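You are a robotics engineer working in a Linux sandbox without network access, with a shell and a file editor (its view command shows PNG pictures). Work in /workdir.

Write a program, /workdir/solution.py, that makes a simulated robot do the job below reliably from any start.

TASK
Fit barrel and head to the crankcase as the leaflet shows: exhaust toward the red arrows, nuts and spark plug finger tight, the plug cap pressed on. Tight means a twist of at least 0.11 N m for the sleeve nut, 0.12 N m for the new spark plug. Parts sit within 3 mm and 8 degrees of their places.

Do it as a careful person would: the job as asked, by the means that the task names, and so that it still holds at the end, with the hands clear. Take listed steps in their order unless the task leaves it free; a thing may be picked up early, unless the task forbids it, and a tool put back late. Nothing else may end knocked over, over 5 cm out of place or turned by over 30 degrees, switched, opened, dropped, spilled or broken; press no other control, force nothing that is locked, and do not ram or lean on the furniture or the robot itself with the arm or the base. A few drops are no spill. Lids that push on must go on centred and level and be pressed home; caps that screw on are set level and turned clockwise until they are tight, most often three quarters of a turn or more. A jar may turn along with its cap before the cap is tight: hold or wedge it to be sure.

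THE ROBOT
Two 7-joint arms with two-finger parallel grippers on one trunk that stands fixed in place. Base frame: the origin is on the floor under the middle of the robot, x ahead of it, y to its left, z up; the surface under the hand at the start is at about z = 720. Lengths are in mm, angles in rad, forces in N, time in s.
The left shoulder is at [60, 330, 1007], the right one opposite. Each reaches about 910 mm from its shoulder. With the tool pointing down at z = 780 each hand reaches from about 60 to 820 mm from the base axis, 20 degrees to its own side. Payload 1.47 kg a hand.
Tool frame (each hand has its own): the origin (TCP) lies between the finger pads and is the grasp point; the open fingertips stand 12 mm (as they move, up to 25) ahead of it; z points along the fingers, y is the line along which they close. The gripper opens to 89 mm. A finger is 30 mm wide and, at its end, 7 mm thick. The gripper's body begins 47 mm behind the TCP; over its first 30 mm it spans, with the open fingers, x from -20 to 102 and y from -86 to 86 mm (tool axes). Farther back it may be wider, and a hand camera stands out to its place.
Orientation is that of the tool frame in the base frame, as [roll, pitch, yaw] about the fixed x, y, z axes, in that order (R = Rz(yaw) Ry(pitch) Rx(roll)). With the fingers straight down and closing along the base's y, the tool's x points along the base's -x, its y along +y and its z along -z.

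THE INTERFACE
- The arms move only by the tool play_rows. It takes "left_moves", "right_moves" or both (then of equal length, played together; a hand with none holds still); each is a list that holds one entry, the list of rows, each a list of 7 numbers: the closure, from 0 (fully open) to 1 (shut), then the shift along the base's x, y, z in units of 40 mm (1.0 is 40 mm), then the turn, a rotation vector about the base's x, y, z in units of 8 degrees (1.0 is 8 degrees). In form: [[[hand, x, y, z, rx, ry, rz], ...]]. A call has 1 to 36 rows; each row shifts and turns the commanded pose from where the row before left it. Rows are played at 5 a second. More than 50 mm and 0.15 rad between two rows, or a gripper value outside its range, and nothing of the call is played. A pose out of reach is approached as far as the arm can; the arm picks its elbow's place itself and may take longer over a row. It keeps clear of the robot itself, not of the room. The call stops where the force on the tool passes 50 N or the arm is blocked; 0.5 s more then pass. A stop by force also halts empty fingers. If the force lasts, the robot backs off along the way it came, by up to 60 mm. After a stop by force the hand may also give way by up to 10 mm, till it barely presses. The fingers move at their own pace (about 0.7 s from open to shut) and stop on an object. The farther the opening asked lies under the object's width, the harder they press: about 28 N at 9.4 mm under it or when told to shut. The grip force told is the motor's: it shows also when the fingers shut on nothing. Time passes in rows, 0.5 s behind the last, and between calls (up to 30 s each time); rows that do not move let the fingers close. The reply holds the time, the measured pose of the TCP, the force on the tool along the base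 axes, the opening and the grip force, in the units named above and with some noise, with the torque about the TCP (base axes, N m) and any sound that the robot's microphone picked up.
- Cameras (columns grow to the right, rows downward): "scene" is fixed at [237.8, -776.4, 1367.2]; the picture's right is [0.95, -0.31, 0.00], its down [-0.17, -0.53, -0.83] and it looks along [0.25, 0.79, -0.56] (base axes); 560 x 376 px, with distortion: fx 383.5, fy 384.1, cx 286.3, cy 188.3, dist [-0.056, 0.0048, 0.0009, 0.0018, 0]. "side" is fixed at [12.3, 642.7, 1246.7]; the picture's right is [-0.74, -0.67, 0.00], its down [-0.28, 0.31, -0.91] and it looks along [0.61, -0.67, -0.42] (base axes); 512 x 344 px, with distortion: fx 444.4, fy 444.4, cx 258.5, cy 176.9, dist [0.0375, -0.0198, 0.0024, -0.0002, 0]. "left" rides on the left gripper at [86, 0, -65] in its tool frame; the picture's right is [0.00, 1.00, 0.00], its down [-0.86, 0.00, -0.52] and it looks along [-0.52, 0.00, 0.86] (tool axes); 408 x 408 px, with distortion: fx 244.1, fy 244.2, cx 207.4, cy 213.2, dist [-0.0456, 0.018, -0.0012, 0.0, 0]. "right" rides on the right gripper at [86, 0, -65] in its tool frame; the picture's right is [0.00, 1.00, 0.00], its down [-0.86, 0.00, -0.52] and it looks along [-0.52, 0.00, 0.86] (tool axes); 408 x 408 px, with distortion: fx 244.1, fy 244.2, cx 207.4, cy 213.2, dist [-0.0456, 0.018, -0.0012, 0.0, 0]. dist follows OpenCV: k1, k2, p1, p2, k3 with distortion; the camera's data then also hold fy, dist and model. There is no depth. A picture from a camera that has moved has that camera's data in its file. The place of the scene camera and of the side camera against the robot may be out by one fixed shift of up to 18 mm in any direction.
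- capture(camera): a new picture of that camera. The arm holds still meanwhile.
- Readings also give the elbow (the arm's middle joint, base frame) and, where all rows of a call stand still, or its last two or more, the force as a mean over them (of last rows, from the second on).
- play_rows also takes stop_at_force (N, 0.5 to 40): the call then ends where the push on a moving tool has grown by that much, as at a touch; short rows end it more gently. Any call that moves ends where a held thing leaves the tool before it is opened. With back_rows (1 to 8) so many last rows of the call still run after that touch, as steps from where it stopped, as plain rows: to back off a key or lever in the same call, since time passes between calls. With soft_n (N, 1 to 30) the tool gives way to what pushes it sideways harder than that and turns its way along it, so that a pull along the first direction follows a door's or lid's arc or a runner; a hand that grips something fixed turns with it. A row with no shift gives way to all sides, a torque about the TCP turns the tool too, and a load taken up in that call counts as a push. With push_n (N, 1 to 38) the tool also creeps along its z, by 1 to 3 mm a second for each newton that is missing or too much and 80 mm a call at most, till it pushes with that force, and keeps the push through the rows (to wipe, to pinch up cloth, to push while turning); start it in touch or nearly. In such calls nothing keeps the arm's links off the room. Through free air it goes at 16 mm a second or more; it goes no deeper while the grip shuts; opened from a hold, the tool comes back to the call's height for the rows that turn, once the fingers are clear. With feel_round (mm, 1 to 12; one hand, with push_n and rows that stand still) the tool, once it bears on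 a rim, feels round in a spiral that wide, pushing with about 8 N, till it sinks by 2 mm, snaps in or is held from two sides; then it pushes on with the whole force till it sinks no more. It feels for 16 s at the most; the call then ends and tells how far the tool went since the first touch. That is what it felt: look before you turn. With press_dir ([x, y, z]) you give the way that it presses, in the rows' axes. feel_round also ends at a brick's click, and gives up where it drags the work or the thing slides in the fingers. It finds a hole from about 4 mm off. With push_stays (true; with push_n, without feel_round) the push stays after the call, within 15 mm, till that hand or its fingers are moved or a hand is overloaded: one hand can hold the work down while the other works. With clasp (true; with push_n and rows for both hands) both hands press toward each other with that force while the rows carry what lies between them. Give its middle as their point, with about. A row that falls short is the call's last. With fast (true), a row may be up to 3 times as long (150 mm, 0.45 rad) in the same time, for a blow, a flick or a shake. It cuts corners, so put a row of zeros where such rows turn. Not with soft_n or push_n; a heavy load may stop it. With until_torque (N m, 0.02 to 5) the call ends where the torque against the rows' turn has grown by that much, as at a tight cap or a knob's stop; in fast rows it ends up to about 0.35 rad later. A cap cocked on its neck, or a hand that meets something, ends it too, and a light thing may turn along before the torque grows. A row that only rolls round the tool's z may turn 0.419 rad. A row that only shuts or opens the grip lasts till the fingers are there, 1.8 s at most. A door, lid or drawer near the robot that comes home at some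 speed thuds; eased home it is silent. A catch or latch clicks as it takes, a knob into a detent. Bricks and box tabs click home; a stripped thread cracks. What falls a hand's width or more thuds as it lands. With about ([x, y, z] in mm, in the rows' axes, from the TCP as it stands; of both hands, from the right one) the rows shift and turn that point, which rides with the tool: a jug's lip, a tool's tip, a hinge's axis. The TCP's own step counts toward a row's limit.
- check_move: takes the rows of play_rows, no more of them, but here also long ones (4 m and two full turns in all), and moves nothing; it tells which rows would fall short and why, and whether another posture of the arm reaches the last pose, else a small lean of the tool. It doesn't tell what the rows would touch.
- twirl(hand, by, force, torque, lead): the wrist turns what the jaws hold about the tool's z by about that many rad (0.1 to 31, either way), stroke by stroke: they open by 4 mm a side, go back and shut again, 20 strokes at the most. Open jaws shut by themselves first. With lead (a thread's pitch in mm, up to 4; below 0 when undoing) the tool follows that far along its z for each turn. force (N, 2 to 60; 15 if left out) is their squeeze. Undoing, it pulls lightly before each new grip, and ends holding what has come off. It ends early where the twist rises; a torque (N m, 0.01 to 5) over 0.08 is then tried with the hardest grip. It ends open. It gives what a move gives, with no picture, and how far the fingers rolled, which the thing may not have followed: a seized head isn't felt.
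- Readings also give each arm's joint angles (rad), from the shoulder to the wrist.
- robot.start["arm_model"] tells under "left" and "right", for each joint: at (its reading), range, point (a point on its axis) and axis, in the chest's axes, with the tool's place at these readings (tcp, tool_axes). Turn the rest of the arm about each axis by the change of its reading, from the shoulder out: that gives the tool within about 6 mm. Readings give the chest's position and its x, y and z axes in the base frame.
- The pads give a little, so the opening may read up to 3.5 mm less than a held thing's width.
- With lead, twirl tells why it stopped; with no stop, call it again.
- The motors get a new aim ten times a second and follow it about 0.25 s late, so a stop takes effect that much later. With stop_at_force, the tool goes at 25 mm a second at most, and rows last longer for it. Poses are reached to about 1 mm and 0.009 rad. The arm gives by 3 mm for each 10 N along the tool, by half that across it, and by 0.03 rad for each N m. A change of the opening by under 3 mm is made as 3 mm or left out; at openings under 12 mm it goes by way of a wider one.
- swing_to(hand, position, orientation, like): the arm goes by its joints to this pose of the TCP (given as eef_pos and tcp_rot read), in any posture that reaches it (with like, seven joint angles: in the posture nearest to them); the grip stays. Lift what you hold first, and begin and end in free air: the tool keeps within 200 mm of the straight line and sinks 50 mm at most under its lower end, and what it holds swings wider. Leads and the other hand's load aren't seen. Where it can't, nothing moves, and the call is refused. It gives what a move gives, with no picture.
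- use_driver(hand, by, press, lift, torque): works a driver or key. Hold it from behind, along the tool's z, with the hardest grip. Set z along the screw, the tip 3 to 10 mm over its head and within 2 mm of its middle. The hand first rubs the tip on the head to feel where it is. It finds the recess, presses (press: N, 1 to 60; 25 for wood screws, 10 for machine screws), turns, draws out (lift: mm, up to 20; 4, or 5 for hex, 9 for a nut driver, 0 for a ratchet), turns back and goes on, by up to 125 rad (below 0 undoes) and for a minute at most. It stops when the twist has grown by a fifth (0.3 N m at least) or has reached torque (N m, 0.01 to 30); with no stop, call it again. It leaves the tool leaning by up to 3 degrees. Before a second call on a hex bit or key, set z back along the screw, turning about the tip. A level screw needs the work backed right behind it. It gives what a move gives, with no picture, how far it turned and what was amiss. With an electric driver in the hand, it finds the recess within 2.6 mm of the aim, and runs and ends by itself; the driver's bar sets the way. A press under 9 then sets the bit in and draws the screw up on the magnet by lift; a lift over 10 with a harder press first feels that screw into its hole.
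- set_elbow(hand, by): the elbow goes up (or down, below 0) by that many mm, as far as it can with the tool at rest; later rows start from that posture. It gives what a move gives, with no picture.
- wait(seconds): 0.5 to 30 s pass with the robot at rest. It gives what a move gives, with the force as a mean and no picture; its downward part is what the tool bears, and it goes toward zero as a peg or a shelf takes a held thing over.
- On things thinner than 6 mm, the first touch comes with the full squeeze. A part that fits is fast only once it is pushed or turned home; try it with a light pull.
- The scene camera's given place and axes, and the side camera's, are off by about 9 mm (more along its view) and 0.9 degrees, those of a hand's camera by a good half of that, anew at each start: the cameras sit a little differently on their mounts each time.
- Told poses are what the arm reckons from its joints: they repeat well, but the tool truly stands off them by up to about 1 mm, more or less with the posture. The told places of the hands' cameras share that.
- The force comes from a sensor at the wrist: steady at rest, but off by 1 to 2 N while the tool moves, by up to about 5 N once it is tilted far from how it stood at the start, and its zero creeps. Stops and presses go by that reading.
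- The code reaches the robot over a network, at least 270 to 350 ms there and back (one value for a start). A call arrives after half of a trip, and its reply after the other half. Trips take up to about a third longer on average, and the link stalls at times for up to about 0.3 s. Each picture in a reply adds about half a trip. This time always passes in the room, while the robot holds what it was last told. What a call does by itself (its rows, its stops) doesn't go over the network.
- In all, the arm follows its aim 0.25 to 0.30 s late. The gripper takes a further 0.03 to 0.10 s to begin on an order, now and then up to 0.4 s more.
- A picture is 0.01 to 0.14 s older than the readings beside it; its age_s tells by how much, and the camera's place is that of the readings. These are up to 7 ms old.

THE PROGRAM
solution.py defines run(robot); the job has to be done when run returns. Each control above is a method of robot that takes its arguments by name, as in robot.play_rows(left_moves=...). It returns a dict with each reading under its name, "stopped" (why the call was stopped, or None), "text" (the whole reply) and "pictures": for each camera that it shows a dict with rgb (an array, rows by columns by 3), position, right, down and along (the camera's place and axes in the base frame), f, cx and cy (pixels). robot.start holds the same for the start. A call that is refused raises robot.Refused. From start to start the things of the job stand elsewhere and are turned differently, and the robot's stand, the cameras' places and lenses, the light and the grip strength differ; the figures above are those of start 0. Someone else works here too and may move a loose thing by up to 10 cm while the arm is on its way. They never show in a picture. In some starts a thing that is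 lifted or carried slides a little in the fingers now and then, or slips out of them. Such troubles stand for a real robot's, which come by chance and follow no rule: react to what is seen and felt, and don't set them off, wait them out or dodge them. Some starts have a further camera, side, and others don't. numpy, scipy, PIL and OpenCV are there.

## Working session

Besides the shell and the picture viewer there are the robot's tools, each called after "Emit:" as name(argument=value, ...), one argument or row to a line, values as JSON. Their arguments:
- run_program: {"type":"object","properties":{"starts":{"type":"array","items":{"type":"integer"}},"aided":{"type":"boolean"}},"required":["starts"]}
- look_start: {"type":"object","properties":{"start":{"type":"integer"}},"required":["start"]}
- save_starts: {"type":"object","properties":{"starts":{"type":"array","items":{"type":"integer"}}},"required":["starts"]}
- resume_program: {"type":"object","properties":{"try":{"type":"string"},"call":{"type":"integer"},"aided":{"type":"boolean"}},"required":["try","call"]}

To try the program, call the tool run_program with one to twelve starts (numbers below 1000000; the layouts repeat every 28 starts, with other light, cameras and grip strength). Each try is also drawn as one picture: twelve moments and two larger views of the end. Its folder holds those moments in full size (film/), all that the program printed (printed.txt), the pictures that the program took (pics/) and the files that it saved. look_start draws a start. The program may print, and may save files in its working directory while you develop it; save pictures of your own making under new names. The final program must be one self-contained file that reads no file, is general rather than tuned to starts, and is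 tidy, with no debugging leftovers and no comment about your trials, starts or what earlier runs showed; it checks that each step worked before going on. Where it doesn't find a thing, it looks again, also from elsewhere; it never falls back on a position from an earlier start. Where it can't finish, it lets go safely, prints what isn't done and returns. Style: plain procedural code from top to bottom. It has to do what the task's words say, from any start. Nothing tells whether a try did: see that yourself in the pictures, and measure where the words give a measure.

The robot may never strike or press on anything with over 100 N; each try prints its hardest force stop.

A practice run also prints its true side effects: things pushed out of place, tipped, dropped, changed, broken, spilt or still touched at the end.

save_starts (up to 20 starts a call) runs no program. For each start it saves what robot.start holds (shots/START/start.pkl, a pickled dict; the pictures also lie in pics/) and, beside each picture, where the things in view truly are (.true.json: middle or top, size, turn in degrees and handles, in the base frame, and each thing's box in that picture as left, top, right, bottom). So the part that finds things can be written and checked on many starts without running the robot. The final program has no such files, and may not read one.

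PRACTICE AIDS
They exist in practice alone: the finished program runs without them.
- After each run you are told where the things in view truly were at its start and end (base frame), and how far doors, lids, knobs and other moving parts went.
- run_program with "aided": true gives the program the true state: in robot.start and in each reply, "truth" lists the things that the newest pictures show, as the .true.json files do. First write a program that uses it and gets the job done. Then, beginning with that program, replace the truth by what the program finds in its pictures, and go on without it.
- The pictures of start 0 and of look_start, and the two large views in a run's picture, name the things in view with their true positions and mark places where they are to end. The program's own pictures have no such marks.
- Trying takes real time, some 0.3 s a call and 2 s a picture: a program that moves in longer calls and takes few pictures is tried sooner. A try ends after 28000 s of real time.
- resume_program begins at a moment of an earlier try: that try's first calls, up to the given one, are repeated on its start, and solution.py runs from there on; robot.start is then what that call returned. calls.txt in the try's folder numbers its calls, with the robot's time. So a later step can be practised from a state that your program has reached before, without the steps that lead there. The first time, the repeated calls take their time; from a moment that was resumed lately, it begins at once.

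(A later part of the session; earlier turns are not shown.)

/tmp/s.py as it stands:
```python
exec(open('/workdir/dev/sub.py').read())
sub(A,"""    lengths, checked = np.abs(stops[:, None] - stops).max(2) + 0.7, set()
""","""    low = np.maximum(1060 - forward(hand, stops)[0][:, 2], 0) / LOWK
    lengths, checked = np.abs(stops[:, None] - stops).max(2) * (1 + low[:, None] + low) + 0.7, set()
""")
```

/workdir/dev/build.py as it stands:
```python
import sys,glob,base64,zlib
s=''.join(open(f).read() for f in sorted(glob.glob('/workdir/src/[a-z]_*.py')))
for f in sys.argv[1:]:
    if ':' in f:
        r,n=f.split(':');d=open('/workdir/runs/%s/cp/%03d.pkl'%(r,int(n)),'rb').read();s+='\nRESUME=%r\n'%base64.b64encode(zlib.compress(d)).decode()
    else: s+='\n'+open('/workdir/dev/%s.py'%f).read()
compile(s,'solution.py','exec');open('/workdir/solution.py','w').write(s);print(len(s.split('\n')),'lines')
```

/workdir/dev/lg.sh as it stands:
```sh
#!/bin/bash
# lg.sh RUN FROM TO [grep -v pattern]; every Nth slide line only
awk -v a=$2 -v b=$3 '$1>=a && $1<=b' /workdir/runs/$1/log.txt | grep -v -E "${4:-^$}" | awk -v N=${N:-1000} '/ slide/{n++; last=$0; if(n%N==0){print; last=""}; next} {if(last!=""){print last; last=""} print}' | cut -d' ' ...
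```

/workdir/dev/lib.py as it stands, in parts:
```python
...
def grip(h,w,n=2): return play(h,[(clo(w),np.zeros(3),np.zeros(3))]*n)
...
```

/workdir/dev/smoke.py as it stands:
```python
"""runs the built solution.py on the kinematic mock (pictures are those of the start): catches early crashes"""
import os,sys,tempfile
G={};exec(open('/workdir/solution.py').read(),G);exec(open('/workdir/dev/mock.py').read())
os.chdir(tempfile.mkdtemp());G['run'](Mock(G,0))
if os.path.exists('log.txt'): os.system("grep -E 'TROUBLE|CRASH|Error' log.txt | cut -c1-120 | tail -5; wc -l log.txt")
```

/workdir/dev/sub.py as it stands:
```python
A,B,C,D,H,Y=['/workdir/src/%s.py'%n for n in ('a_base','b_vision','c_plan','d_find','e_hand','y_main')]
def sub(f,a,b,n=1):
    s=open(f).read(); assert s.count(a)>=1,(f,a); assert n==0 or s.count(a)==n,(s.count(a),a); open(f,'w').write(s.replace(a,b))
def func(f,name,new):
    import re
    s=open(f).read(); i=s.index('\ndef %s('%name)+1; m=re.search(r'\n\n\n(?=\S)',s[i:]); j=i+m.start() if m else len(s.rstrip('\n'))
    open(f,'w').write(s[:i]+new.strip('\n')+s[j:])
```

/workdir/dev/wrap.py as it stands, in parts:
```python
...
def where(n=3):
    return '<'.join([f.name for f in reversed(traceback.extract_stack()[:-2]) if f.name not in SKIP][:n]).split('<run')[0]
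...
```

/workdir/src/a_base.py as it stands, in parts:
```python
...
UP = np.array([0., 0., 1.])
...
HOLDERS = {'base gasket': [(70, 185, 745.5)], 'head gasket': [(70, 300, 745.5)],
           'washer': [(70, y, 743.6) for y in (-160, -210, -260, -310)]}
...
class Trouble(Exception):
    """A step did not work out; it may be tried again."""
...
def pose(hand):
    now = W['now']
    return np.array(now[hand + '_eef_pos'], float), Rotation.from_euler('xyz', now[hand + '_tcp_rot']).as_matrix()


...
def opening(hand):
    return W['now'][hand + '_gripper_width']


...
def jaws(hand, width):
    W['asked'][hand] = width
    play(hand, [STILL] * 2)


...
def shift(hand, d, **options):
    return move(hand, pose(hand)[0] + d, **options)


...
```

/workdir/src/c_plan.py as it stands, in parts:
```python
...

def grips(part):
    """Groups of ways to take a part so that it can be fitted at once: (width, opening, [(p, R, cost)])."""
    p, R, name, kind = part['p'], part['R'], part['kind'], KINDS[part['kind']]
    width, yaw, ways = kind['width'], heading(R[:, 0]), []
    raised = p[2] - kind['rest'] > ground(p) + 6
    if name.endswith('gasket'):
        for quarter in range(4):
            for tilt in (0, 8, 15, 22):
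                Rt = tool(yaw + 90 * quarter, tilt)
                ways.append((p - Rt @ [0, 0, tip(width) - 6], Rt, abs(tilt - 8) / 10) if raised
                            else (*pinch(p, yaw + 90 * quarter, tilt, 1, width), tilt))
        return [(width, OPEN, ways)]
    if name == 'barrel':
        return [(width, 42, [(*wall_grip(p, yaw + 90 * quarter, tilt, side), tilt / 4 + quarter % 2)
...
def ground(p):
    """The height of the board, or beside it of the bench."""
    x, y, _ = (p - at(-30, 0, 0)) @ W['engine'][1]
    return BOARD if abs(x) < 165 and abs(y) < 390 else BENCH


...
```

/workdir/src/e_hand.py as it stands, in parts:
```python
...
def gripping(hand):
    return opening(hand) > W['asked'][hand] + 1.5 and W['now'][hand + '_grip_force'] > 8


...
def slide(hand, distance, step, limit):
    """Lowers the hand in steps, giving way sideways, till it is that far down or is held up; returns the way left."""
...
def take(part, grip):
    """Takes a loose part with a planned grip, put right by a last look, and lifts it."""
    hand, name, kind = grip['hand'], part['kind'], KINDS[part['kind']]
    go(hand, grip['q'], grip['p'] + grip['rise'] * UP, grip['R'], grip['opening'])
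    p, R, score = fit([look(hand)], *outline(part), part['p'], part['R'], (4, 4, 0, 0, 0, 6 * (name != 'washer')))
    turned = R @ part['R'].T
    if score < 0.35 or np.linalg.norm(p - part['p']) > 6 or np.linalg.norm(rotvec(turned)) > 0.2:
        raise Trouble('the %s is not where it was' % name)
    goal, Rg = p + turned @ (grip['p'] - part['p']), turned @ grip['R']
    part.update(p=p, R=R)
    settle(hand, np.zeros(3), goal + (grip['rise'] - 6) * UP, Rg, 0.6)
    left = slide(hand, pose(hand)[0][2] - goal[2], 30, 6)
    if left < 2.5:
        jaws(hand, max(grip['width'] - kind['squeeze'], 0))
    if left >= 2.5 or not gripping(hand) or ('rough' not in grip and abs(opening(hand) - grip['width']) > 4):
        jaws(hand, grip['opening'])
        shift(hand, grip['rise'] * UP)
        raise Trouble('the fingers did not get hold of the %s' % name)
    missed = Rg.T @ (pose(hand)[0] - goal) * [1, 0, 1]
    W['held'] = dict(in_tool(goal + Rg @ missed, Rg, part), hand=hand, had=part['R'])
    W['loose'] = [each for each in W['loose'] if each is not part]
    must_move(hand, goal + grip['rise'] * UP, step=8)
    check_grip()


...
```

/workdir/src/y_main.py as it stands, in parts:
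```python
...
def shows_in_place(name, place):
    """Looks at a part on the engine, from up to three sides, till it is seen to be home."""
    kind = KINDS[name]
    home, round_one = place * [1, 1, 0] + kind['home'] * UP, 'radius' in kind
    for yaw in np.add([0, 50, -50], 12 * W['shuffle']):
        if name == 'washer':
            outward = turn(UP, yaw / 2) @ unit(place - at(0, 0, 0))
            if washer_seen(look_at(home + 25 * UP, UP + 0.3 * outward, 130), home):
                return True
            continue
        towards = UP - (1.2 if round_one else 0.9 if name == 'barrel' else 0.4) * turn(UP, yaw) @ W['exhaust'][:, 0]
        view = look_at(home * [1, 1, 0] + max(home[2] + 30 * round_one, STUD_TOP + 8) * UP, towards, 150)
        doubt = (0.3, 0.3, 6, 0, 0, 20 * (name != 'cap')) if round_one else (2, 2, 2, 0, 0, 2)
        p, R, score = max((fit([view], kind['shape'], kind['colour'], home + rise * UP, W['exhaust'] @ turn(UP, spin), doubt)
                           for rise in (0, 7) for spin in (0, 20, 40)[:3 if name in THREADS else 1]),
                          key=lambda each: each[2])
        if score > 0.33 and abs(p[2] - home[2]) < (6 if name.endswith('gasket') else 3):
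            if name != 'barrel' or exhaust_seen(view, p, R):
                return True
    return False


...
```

```bash
cd /workdir; grep -E 'RES|DONE|TROUBLE|HEARD|CRASH|sank|feel' runs/029_start39/log.txt | grep -v -E 'settle<|slide<| look | fit ' | cut -c1-230
```

```text
348 546 RES laid [494 44 733] 0
365 568 RES flat 1.50 0 1.00 [-0.1 -0.3 -0.7] [-0.9 -0.8 2.6] 0.00 [-1 -0.6 5] 0.00 [493 45 733] 0
388 599 RES flat 4 0 1.00 [0.2 -0.3 -0.7] [-2 -1.8 5.2] 0.00 [-1.1 -1.4 6.5] 0.00 [494 45 733] 0
413 633 RES flat 9 0 1.00 [0.3 0.3 -0.6] [-3.4 -2.6 9.8] 0.00 [-1.7 -1.1 9.8] 0.00 [492 46 733] 0
435 662 RES flat 4 10 1.00 [-0.3 0.5 -0.6] [-1.2 -1.3 5] 0.00 [-0.9 0 5.4] 0.00 [492 47 733] 0
470 709 RES flat 15 0 1.00 [-0.1 0.2 -0.8] [-3 -2.4 16.9] 16.10 [-2 -2.9 16.9] 16.10 [489 45 738] 0
474 715 HEARD thud
474 715 TROUBLE the right arm did not get where it was sent (stopped (right hand): the held thing left the tool; the commanded pose is now the measured one) travel<put_on
487 735 TROUBLE no way to take the washer plan_shifting
498 754 TROUBLE no way to take the washer plan_shifting
509 774 TROUBLE no way to take the washer plan_shifting
521 794 TROUBLE no way to take the washer plan_shifting
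533 816 TROUBLE no way to take the washer plan_shifting
545 836 TROUBLE no way to take the washer plan_shifting
545 836 TROUBLE the washer could not be fitted run<<module><_run_code<_run_module_as_main
```

```bash
cd /workdir; grep -E 'left the tool|slipped' runs/02[2-6]_*/log.txt | grep TROUBLE | cut -c6-150; echo; awk '/ \. /{ if ($0 ~ /w[0-9.]+\/[0-9] / && $0 ~ /(put_on|feel_on|lay_down)/ && $0 !~ /let_go/) print FILENAME, $0}' runs/026_*/log.txt | cut -c6-120 | awk '{k=$1; if(n[k]++<4) print}' | head -30; W=140 dev/lg.sh 029_start39 466 476
```

```text
026_start30/log.txt:162 275 TROUBLE the left hand did not get where it was sent (stopped in row 4 (left hand): the held thing left the tool; the 
026_start30/log.txt:221 373 TROUBLE the left arm did not get where it was sent (stopped (left hand): the held thing left the tool; the commanded 
026_start53/log.txt:86 142 TROUBLE the left hand did not get where it was sent (stopped in row 5 (left hand): the held thing left the tool; the c
026_start53/log.txt:328 519 TROUBLE the washer slipped out of the fingers check_grip<take

026_start30/log.txt 221 373 . l [476.9 239.8 876.3] [3.4 -2.6 5] 0.03 w70.0/1 travel<put_on stopped : the held thin
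467 r [490.8 46.3 757] [-3 -2.4 16.9] 0.00 w22.0/1 slide 
468 r [491.5 46.2 757.3] [-2 -2.9 16.9] 0.02 w16.1/28 jaws 
469 r [488.2 44.4 762.4] [-0.6 -0.7 0.8] 0.01 w16.1/28 run<<module> 
470 look r true 
470 RES flat 15 0 1.00 [-0.1 0.2 -0.8] [-3 -2.4 16.9] 16.10 [-2 -2.9 16.9] 16.10 [489 45 738] 0
471 r [488.1 44.2 782.4] [-0.1 -0.5 0.6] 0.01 w16.1/28 run<<module> 
472 look r measure_load<measure_load<put_on 
472 load washer [487.9 44.1 759.1] tilt 0 by [-0.2 0.2 0.1] [0 -0.1 0] 0.80 0.93 TRUE [1.1 0.9 -1.1] 0
473 r [543.8 -32.6 1023.7] [-0.1 -0.3 1] 0.04 w16.1/28 travel<put_on 
474 r [616.9 -53 985.5] [-0.5 -0.7 0.7] 0.01 w0.0/23 travel<put_on stopped : the held thing left the tool
474 HEARD thud
474 TROUBLE the right arm did not get where it was sent (stopped (right hand): the held thing left the tool; the commanded pose is now the m
475 r [616.8 -52.9 985.6] [-0.5 -0.7 0.8] 0.01 w0.0/23 get_clear<recover 
476 r [596.8 111 1079.3] [0 -0.9 0] 0.05 w0.0/23 travel<look_at 
```

```bash
cd /workdir; cp dev/x1.py dev/x_flat.py; cat > dev/x1.py <<'E'
_settle=settle
def settle(hand,point,place,R,within=0.4):
    return _settle(hand,point,place+(np.array([1.5,-1.5,0]) if 'feel_on' in where() else 0),R,within)
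E
python dev/build.py wrap tw_press x1 026_start39:324; cat dev/tw_press.py
```

```text
1868 lines
def tweak(robot):
    global GRIP_PRESS
    if int(abs(robot.start['left_eef_pos'][0]) * 10) % 2: GRIP_PRESS = 6
```

Emit:
resume_program(
  try="026_start39",
  call=324,
  aided=true,
)

```text
start 39: the program ran to its end; ended at 1799 s after 610 calls; force stops 0; side effects: none; picture: runs/030_start39/film.png
truly, at the start (base frame, mm): base gasket middle [713.0, 160.0, 745.0], turned -90.0 degrees; cylinder barrel middle [565.0, 153.0, 773.0], turned -108.0 degrees; head gasket middle [713.0, 275.0, 745.0], turned -90.0 degrees; finned head middle [550.0, 327.0, 751.0], turned 121.0 degrees; washer middle [713.0, -185.0, 743.0], turned -90.0 degrees; washer middle [713.0, -235.0, 743.0], turned -90.0 degrees; washer middle [713.0, -285.0, 743.0], turned -90.0 degrees; washer middle [713.0, -335.0, 743.0], turned -90.0 degrees; sleeve nut middle [506.0, -211.0, 739.0], turned -131.0 degrees; sleeve nut middle [716.0, -373.0, 739.0], turned 179.0 degrees; sleeve nut middle [572.0, -147.0, 739.0], turned 3.0 degrees; sleeve nut middle [611.0, -181.0, 739.0], turned -35.0 degrees; new spark plug middle [539.0, -37.0, 744.0], turned -131.0 degrees; plug cap middle [614.0, -351.0, 742.0], turned -140.0 degrees
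truly, at the end (base frame, mm): base gasket middle [642.0, -25.0, 829.0], turned -90.0 degrees; cylinder barrel middle [630.0, -25.0, 860.0], turned -90.0 degrees; finned head middle [643.0, -25.0, 922.0], turned 90.0 degrees; washer middle [615.0, -53.0, 918.0], turned -17.0 degrees; sleeve nut middle [616.0, 2.0, 936.0], turned 129.0 degrees; sleeve nut middle [616.0, -52.0, 936.0], turned 111.0 degrees; sleeve nut middle [670.0, 2.0, 936.0], turned 132.0 degrees; sleeve nut middle [670.0, -52.0, 936.0], turned 126.0 degrees; new spark plug middle [643.0, -25.0, 962.0], turned -155.0 degrees; plug cap middle [643.0, -25.0, 990.0], turned 148.0 degrees
```

```bash
cd /workdir; grep -E 'RES|DONE|TROUBLE|HEARD|CRASH|sank|feel|load' runs/030_start39/log.txt | grep -v -E 'settle<|slide<| look | fit ' | cut -c1-170
```

```text
339 531 load washer [711.6 -284.7 767.5] tilt 1 by [-0.1 0.2 0.2] [-0.3 -0.1 0] 0.84 0.90 TRUE [1.4 -0.3 -0.5] 0
344 537 load washer [615.3 -53.1 954] tilt 0 by [0 0 0] [0 0 0] 0.44 0.48 TRUE [1.7 1.1 -1] 1
351 555 . r [615.4 -53.5 955.7] [-1 -0.7 3.5] 0.01 w16.7/28 feel_on<put_on  row 2 : it sank and bears again, or is held from two sides
357 564 DONE washer cpu 1
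378 600 load nut [572.2 -148.1 763.4] tilt 90 by [0.1 -0.3 0] [-0.1 0 0] 0.69 0.69 TRUE [0.8 1.1 -0.4] 90
383 607 load nut [669.5 1.5 969.4] tilt 0 by [0 0 0] [0 0 0] 0.62 0.77 TRUE [0.5 0.5 -0.4] 0
392 625 . r [654.8 16.6 961.2] [-0.8 -0.6 3.3] 0.12 w16.1/27 feel_on<put_on  row 2 : it sank and bears again, or is held from two sides
394 626 load nut [669.9 1.5 943.9] tilt 0 by [-0.1 -0.1 -0.1] [-0.1 0 0] 0.75 0.76 TRUE [0.1 0.5 -0.9] 0
499 927 DONE nut cpu 4
522 968 load nut [610.7 -181.6 762.6] tilt 90 by [-0.1 0.4 0] [0.1 -0.1 0.1] 0.61 0.78 TRUE [2.3 1.6 0.4] 90
527 976 load nut [669.1 -52.6 968.8] tilt 0 by [0 0 -0.4] [0 0.1 0] 0.86 0.82 TRUE [-0.1 0.6 -0.8] 1
540 996 . r [656 -38.3 963.1] [-1.2 -0.3 3.4] 0.09 w16.1/28 feel_on<put_on  row 2 : it sank and bears again, or is held from two sides
542 997 load nut [671.4 -54 943.9] tilt 1 by [0 0 0] [0 0 0] 0.30 0.31 TRUE [-0.4 1 0.1] 6
580 1107 DONE nut cpu 6
601 1144 load nut [503.6 -210.9 762.5] tilt 90 by [-0.1 0.2 0] [0 0 0] 0.62 0.79 TRUE [1.4 -0.1 -0.5] 90
608 1156 load nut [615.8 0.9 968.7] tilt 0 by [0 0 -0.1] [-0.1 0 0] 0.60 0.73 TRUE [0.2 0.1 0.3] 0
616 1171 . r [600.7 17.5 961.2] [-1.7 -0.8 3.4] 0.12 w16.1/28 feel_on<put_on  row 2 : it sank and bears again, or is held from two sides
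618 1173 load nut [615.8 1.8 943.4] tilt 1 by [0.2 0.1 -0.3] [0 0 0] 0.81 0.84 TRUE [0.2 0.2 -0.4] 0
665 1297 DONE nut cpu 9
686 1333 load nut [714 -373.1 762.3] tilt 90 by [0.2 0.2 0] [0.1 0 0.1] 0.66 0.69 TRUE [1 0.1 -0.3] 90
689 1336 TROUBLE swing_to was refused: it found no way there; nothing moved travel<put_on
693 1344 load nut [615.2 -52.3 970] tilt 0 by [0 0 -0.1] [0 0 0] 0.89 0.94 TRUE [-0.2 0.3 0] 1
701 1361 . r [604.5 -33 960.8] [-1.1 -0.8 4] 0.13 w16.1/28 feel_on<put_on  row 2 : it sank and bears again, or is held from two sides
703 1362 load nut [615.6 -52.1 943.5] tilt 0 by [0.2 0.1 -0.2] [0 0 0] 0.66 0.68 TRUE [0.4 0.1 -0.5] 0
744 1472 DONE nut cpu 11
766 1510 load plug [535.7 -36.3 767.1] tilt 105 by [-0.5 0.2 -0.1] [0 0.2 -0.1] 0.40 0.51 TRUE [0.3 0.3 -1.1] 104
770 1515 TROUBLE swing_to was refused: it found no way there; nothing moved travel<put_on
773 1522 load plug [642.2 -26.3 987.3] tilt 0 by [0 0 0] [0 0 0] 0.19 0.34 TRUE [0.8 0.3 -0.3] 0
788 1545 . l [626.9 -39 989.4] [-0.6 -0.2 2.8] 0.06 w10.5/28 feel_on<put_on  row 2 : it sank and bears again, or is held from two sides
792 1550 load plug [643.2 -25.6 968.6] tilt 0 by [0 0 0] [0 0 0] 0.21 0.25 TRUE [0.8 0.6 -1.6] 0
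826 1641 DONE plug cpu 14
844 1673 load cap [610.8 -352.4 765.1] tilt 90 by [0.2 -0.1 0] [-0.2 -0.1 0] 0.78 0.80 TRUE [1.2 -1.6 -0.1] 90
849 1680 load cap [642.2 -25.1 1032.7] tilt 1 by [-0.1 0 0.1] [-0.2 -0.2 0] 0.75 0.80 TRUE [-0.2 0.1 2.3] 0
883 1724 load cap [643.5 -26.1 991.2] tilt 0 by [-0.1 0 0.1] [-0.2 -0.1 0] 0.80 0.85 TRUE [0.5 0.1 1.8] 1
920 1779 HEARD snap
930 1792 DONE cap cpu 17
```

```bash
cd /workdir; W=110 dev/lg.sh 030_start39 394 440 | cut -d' ' -f1,3-12; echo ...; W=110 dev/lg.sh 030_start39 480 499 | cut -d' ' -f1,3-12;  W=110 N=4 dev/lg.sh 030_start39 850 930 'settle|fit' | cut -d' ' -f1,3-12 | awk 'NR%2==0'
```

```text
394 r measure_load<measure_load<put_on 
394 nut [669.9 1.5 943.9] tilt 0 by [-0.1 -0.1 -0.1]
395 [654.8 16.6 961.2] [-0.8 -0.4 1] 0.09 w25.1/0 jaws<let_go 
396 [654.8 16.1 982.3] [-0.9 -0.5 1] 0.10 w25.1/0 let_go 
397 [654.9 16.3 1014.2] [-0.7 -0.4 0.9] 0.09 w25.1/0 travel<screw_in 
398 [583 -64.5 1133.1] [-0.3 0 -0.1] 0.05 w25.1/0 travel<screw_in 
399 [670.9 -4.7 1016.6] [-0.2 -0.6 0.2] 0.00 w25.1/0 travel<screw_in 
400 [670.9 -3.9 1001.8] [-0.6 -0.4 0.2] -0.02 w25.1/0 travel<screw_in 
401 [670.5 -4.7 993.7] [-0.2 -0.7 0.2] 0.01 w25.1/0 settle<settle 
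402 [670.5 -4.8 995] [-0.3 -0.9 0.3] -0.02 w25.1/0 settle<settle 
403 [670.6 -3.7 994.7] [-0.3 -0.9 0.1] -0.01 w25.1/0 settle<settle 
404 [670.5 -4.7 995] [-0.1 -0.7 0.2] 0.00 w25.1/0 settle<settle 
406 [670.7 -4.7 970.7] [-0.2 -0.8 0.2] -0.01 w25.1/0 slide<screw_in 
407 [664.6 3.1 969.9] [-0.2 -1.1 1] 0.03 w13.9/28 arc<screw_in 
408 [670.6 -4.7 970.5] [-0.5 -0.7 0.3] 0.00 w23.6/0 arc<screw_in 
409 [664.5 3.2 970] [2 -1.9 0.7] 0.05 w13.9/28 arc<screw_in 
410 [664.6 3.6 969.9] [1.8 -2.2 0.8] 0.04 w13.9/28 arc<screw_in 
411 [664.6 3.9 970] [1.8 -2.3 0.8] 0.05 w13.9/28 arc<screw_in 
412 [664.7 4.2 970] [1.8 -2.1 0.9] 0.07 w13.9/28 arc<screw_in 
413 [664.9 4.3 970] [1.1 -2.4 0.9] 0.03 w13.9/28 arc<screw_in 
414 [669.3 -4.2 971.2] [-0.5 -0.7 0.2] 0.00 w23.6/0 arc<screw_in 
415 [664.4 3 970.6] [2.9 0.3 0.8] 0.10 w13.9/28 arc<screw_in 
416 [664.6 3.2 970.6] [2.6 -0.2 0.8] 0.08 w13.9/28 arc<screw_in 
417 [664.7 3.5 970.6] [2.7 0 1] 0.09 w13.9/27 arc<screw_in 
418 [665.1 3.9 970.6] [2.7 -0.3 0.9] 0.08 w13.9/28 arc<screw_in 
419 [665.2 4.1 970.6] [2.9 -0.1 1] 0.08 w13.9/27 arc<screw_in 
420 [665.2 4.4 970.7] [3.1 -0.2 0.9] 0.08 w13.9/28 arc<screw_in 
421 [665.5 4.7 970.7] [3 -0.1 0.9] 0.08 w13.9/28 arc<screw_in 
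422 [668.9 -4.5 971] [-0.5 -0.9 0.4] 0.00 w23.6/0 arc<screw_in 
423 [664.8 3.1 970.5] [-2.5 -2.2 0.9] 0.05 w13.9/27 arc<screw_in 
424 [665 3.4 970.5] [-2.8 -2.3 1] 0.04 w13.9/28 arc<screw_in 
425 [665.1 3.6 970.5] [0.4 -2.7 0.8] 0.05 w13.9/28 arc<screw_in 
426 [665 4.1 970.6] [1 -3.3 1] 0.06 w13.9/28 arc<screw_in 
427 [665.1 4.4 970.6] [1.1 -3.5 1.1] 0.06 w13.9/27 arc<screw_in 
428 [665.4 4.7 970.4] [0.9 -3.5 1.1] 0.05 w13.9/28 arc<screw_in 
429 [665.6 4.9 970.4] [0.2 -1.6 1.2] 0.06 w13.9/28 arc<screw_in 
430 [669.3 -4.2 971.3] [-0.2 -0.9 0.4] 0.02 w23.6/0 arc<screw_in 
431 [664.8 3.1 970.4] [2.2 1.2 1] 0.08 w13.9/28 arc<screw_in 
432 [670.9 -4.2 970.2] [-0.4 -1 0.5] -0.01 w23.6/0 arc<screw_in 
433 [664.8 3.1 969.5] [-0.4 -0.5 0.6] 0.05 w13.9/28 arc<screw_in 
434 [664.8 3.4 969.5] [0.8 -0.1 -1.8] 0.06 w13.9/27 arc<screw_in 
435 [665 3.6 969.5] [1.8 -0.8 -2] 0.06 w13.9/28 arc<screw_in 
436 [665.1 3.9 969.6] [2.2 -1.2 -1.4] 0.07 w13.9/28 arc<screw_in 
437 [665.2 4.1 969.6] [2.5 -1.4 -1.6] 0.06 w13.9/28 arc<screw_in 
438 [665.3 4.5 969.4] [2.4 -1.7 -1.8] 0.06 w13.9/28 arc<screw_in 
439 [665.5 4.7 969.4] [-0.3 -1.3 -1.4] 0.06 w13.9/28 arc<screw_in 
440 [669.5 -3.6 971.3] [-0.2 -1 0.4] 0.01 w23.6/0 arc<screw_in 
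...
480 [669.7 -5.1 970.9] [0 -0.8 0.6] 0.02 w23.2/0 arc<screw_in 
481 [663.9 3.7 970.3] [-2.3 0 1.2] 0.04 w13.9/27 arc<screw_in 
482 [671.6 -5.1 970.5] [-0.2 -0.8 0.5] 0.00 w23.2/0 arc<screw_in 
483 [664.3 3.6 970.3] [0.1 1 1] 0.06 w13.9/28 arc<screw_in 
484 [664.5 3.9 970.3] [-0.1 0.8 0.8] 0.05 w13.9/28 arc<screw_in 
485 [670.6 -4.7 971] [-0.2 -0.9 0.6] 0.01 w23.2/0 arc<screw_in 
486 [664.6 3.5 970.5] [-0.2 1.1 1] 0.06 w13.9/28 arc<screw_in 
487 [670.8 -5 971.5] [-0.4 -0.8 0.5] 0.01 w23.2/0 arc<screw_in 
488 [664.4 3.5 970.7] [-0.2 -1.6 1.1] 0.04 w13.9/28 arc<screw_in 
489 [671.3 -4.6 970.4] [-0.3 -0.9 0.5] 0.01 w23.2/0 arc<screw_in 
490 [664.4 3.6 969.9] [0.1 -1.3 0.8] 0.15 w14.3/28 arc<screw_in 
491 [664.4 3.8 970.1] [-1.1 -0.7 -2] 0.24 w14.3/28 arc<screw_in 
492 [664.6 3.8 970.9] [-0.4 -0.8 0.4] 0.04 w23.6/0 jaws<screw_in 
493 [664.1 3.6 1000.3] [-0.4 -0.8 0.8] 0.07 w23.6/0 screw_in 
494 [664.3 3.2 1017] [-0.4 -0.7 1.1] 0.06 w23.6/0 travel<look_at 
495 [591.3 -10.4 1071.8] [-0.4 -0.8 0.9] 0.12 w23.6/0 travel<look_at 
496 [560.3 2.1 962] [-0.2 -1.1 0.6] 0.16 w23.6/0 travel<look_at 
497 [559.8 0.8 953.4] [-0.2 -1 0.9] 0.16 w23.6/0 travel<look_at 
498 [559.8 0.9 953.9] [-0.2 -1.1 0.8] 0.15 w88.7/0 jaws<look_at 
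499 r look_at<shows_in_place 
499 brass 1 [669.6 1.9 933.1] by [-0.1 0.5 -2.3] [0
499 brass 1 [669.6 1.9 933.2] by [0 0.5 -2.2] [0
499 brass 1 [669.6 1.9 933.1] by [0 0.5 -2.3] [0
499 brass 1 [669.6 1.9 933.2] by [-0.1 0.5 -9.2] [0
499 brass 1 [669.6 1.9 933.2] by [-0.1 0.5 -9.2] [0
499 brass 1 [669.6 1.9 933.1] by [-0.1 0.5 -9.3] [0
499 nut cpu 4
868 [631 -13.7 1030.9] [-1.3 -1.3 1.4] 0.23 w19.5/28 slide<feel_on 
876 [630.4 -12.8 1019.6] [-4.8 -0.5 2.6] 0.16 w19.5/28 slide<put_on 
882 [630.1 -12.9 1006.6] [-1.2 -1 1.4] 0.22 w19.5/28 slide<put_on 
883 cap [643.5 -26.1 991.2] tilt 0 by [-0.1 0 0.1]
885 [630.1 -13.1 1005.3] [-1.2 -1 1.5] 0.22 w19.5/28 press 
887 [629.9 -12.9 1004] [-1.3 -1 2.8] 0.21 w19.5/28 press 
889 [630.2 -12.5 1003.9] [-2.1 -1.5 6.4] 0.20 w19.5/28 press 
891 [630.1 -12.6 1003.9] [-1.8 -1.3 6.4] 0.21 w19.5/28 press 
893 [630.3 -12.9 1003.1] [-1.4 -1.1 2.4] 0.21 w28.8/0 jaws<let_go 
895 [630.8 -13.1 1044.3] [-1.3 -1.2 1.3] 0.22 w0.0/22 jaws<press_cap 
897 [595.3 -16.2 1126.5] [-1.1 -1.4 1] 0.10 w0.0/23 travel<press_cap 
902 [652.6 -22.2 1052.2] [-0.9 -1.7 1] 0.07 w0.0/23 slide<press_cap 
909 [652.5 -22.2 1043.5] [-0.8 -1.6 4.2] 0.06 w0.0/22 slide<press_cap 
911 [652.6 -22.4 1043.4] [-0.9 -1.8 5.5] 0.06 w0.0/22 press<press_cap 
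913 [652.9 -22.4 1043.3] [-1 -1.8 7.7] 0.06 w0.0/22 press<press_cap 
915 [652.9 -22.3 1043.2] [-1.2 -2 10.7] 0.07 w0.0/21 press<press_cap 
917 [652.7 -22 1043.2] [-1 -2 12.8] 0.08 w0.0/22 press<press_cap 
919 [652.9 -21.9 1043.1] [-1 -2.2 14.8] 0.08 w0.0/22 press<press_cap 
920 snap
922 [653 -22.5 1042] [-2.4 -2.4 13.6] 0.06 w0.0/22 press<press_cap 
924 [652.9 -22.6 1042] [-1.5 -2.1 8.5] 0.07 w0.0/22 press<press_cap 
926 [652.5 -22.4 1062] [-0.9 -1.6 0.9] 0.07 w0.0/23 press_cap 
928 [532.7 -25.2 1006] [-0.7 -2.2 1.1] 0.31 w0.0/23 travel<look_at 
930 r look_at<shows_in_place 
```

```bash
cd /workdir; cat > /tmp/s.py <<'E'
exec(open('/workdir/dev/sub.py').read())
sub(Y,"abs(p[2] - home[2]) < (6 if name.endswith('gasket') else 3):","-6 < p[2] - home[2] < (6 if name.endswith('gasket') else 3):")
sub(C,"""    raised = p[2] - kind['rest'] > ground(p) + 6
""","""    raised = not lies_flat(part)
""")
sub(C,"def grips(part):",'''def lies_flat(part):
    """Whether a gasket or washer is off its holder, so that only fingertips pressed onto the top can catch its edge."""
    return part['kind'] in HOLDERS and part['p'][2] < ground(part['p']) + 6


def grips(part):''')
sub(H,"""    if left < 2.5:
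        jaws(hand, max(grip['width'] - kind['squeeze'], 0))
    if left >= 2.5 or not gripping(hand) or ('rough' not in grip and abs(opening(hand) - grip['width']) > 4):
        jaws(hand, grip['opening'])
        shift(hand, grip['rise'] * UP)
        raise Trouble('the fingers did not get hold of the %s' % name)
    missed = Rg.T @ (pose(hand)[0] - goal) * [1, 0, 1]
""","""    if left < 2.5 and lies_flat(part):
        slide(hand, 16, 1.5, 22)
    if left < 2.5:
        jaws(hand, max(grip['width'] - kind['squeeze'], 0))
    missed = Rg.T @ (pose(hand)[0] - goal) * [1, 0, 1]
    if lies_flat(part):
        shift(hand, 12 * UP, step=2)
    if left >= 2.5 or not gripping(hand) or ('rough' not in grip and abs(opening(hand) - grip['width']) > 4):
        jaws(hand, grip['opening'])
        shift(hand, grip['rise'] * UP)
        raise Trouble('the fingers did not get hold of the %s' % name)
""")
E
python /tmp/s.py; python dev/build.py wrap; python dev/smoke.py; python /tmp/m.py 2>&1 | tail -5
```

```text
1867 lines
33 46 TROUBLE the left camera could not be measured calibrate<find_engine<look_round
65 90 TROUBLE the left camera could not be measured calibrate<find_engine<look_round
124 176 TROUBLE the right camera could not be measured calibrate<find_engine<look_round
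124 176 TROUBLE the work was not found look_round
153 log.txt
124: Stopped: the work was not found. Not done: base gasket, barrel, head gasket, head, washer, washer, washer, washer, nut, nut, nut, nut, plug, cap.
80 base gasket True; 263 barrel True; 300 head gasket True; 334 head True; 391 washer True; 334 washer False; 512 washer True; 627 nut True; 699 nut True; 783 nut True; 627 nut False; 993 plug True; 860 plug False; 1103 cap True; 993 cap False; the cap did not snap on
the plug did not get tight
ok
```

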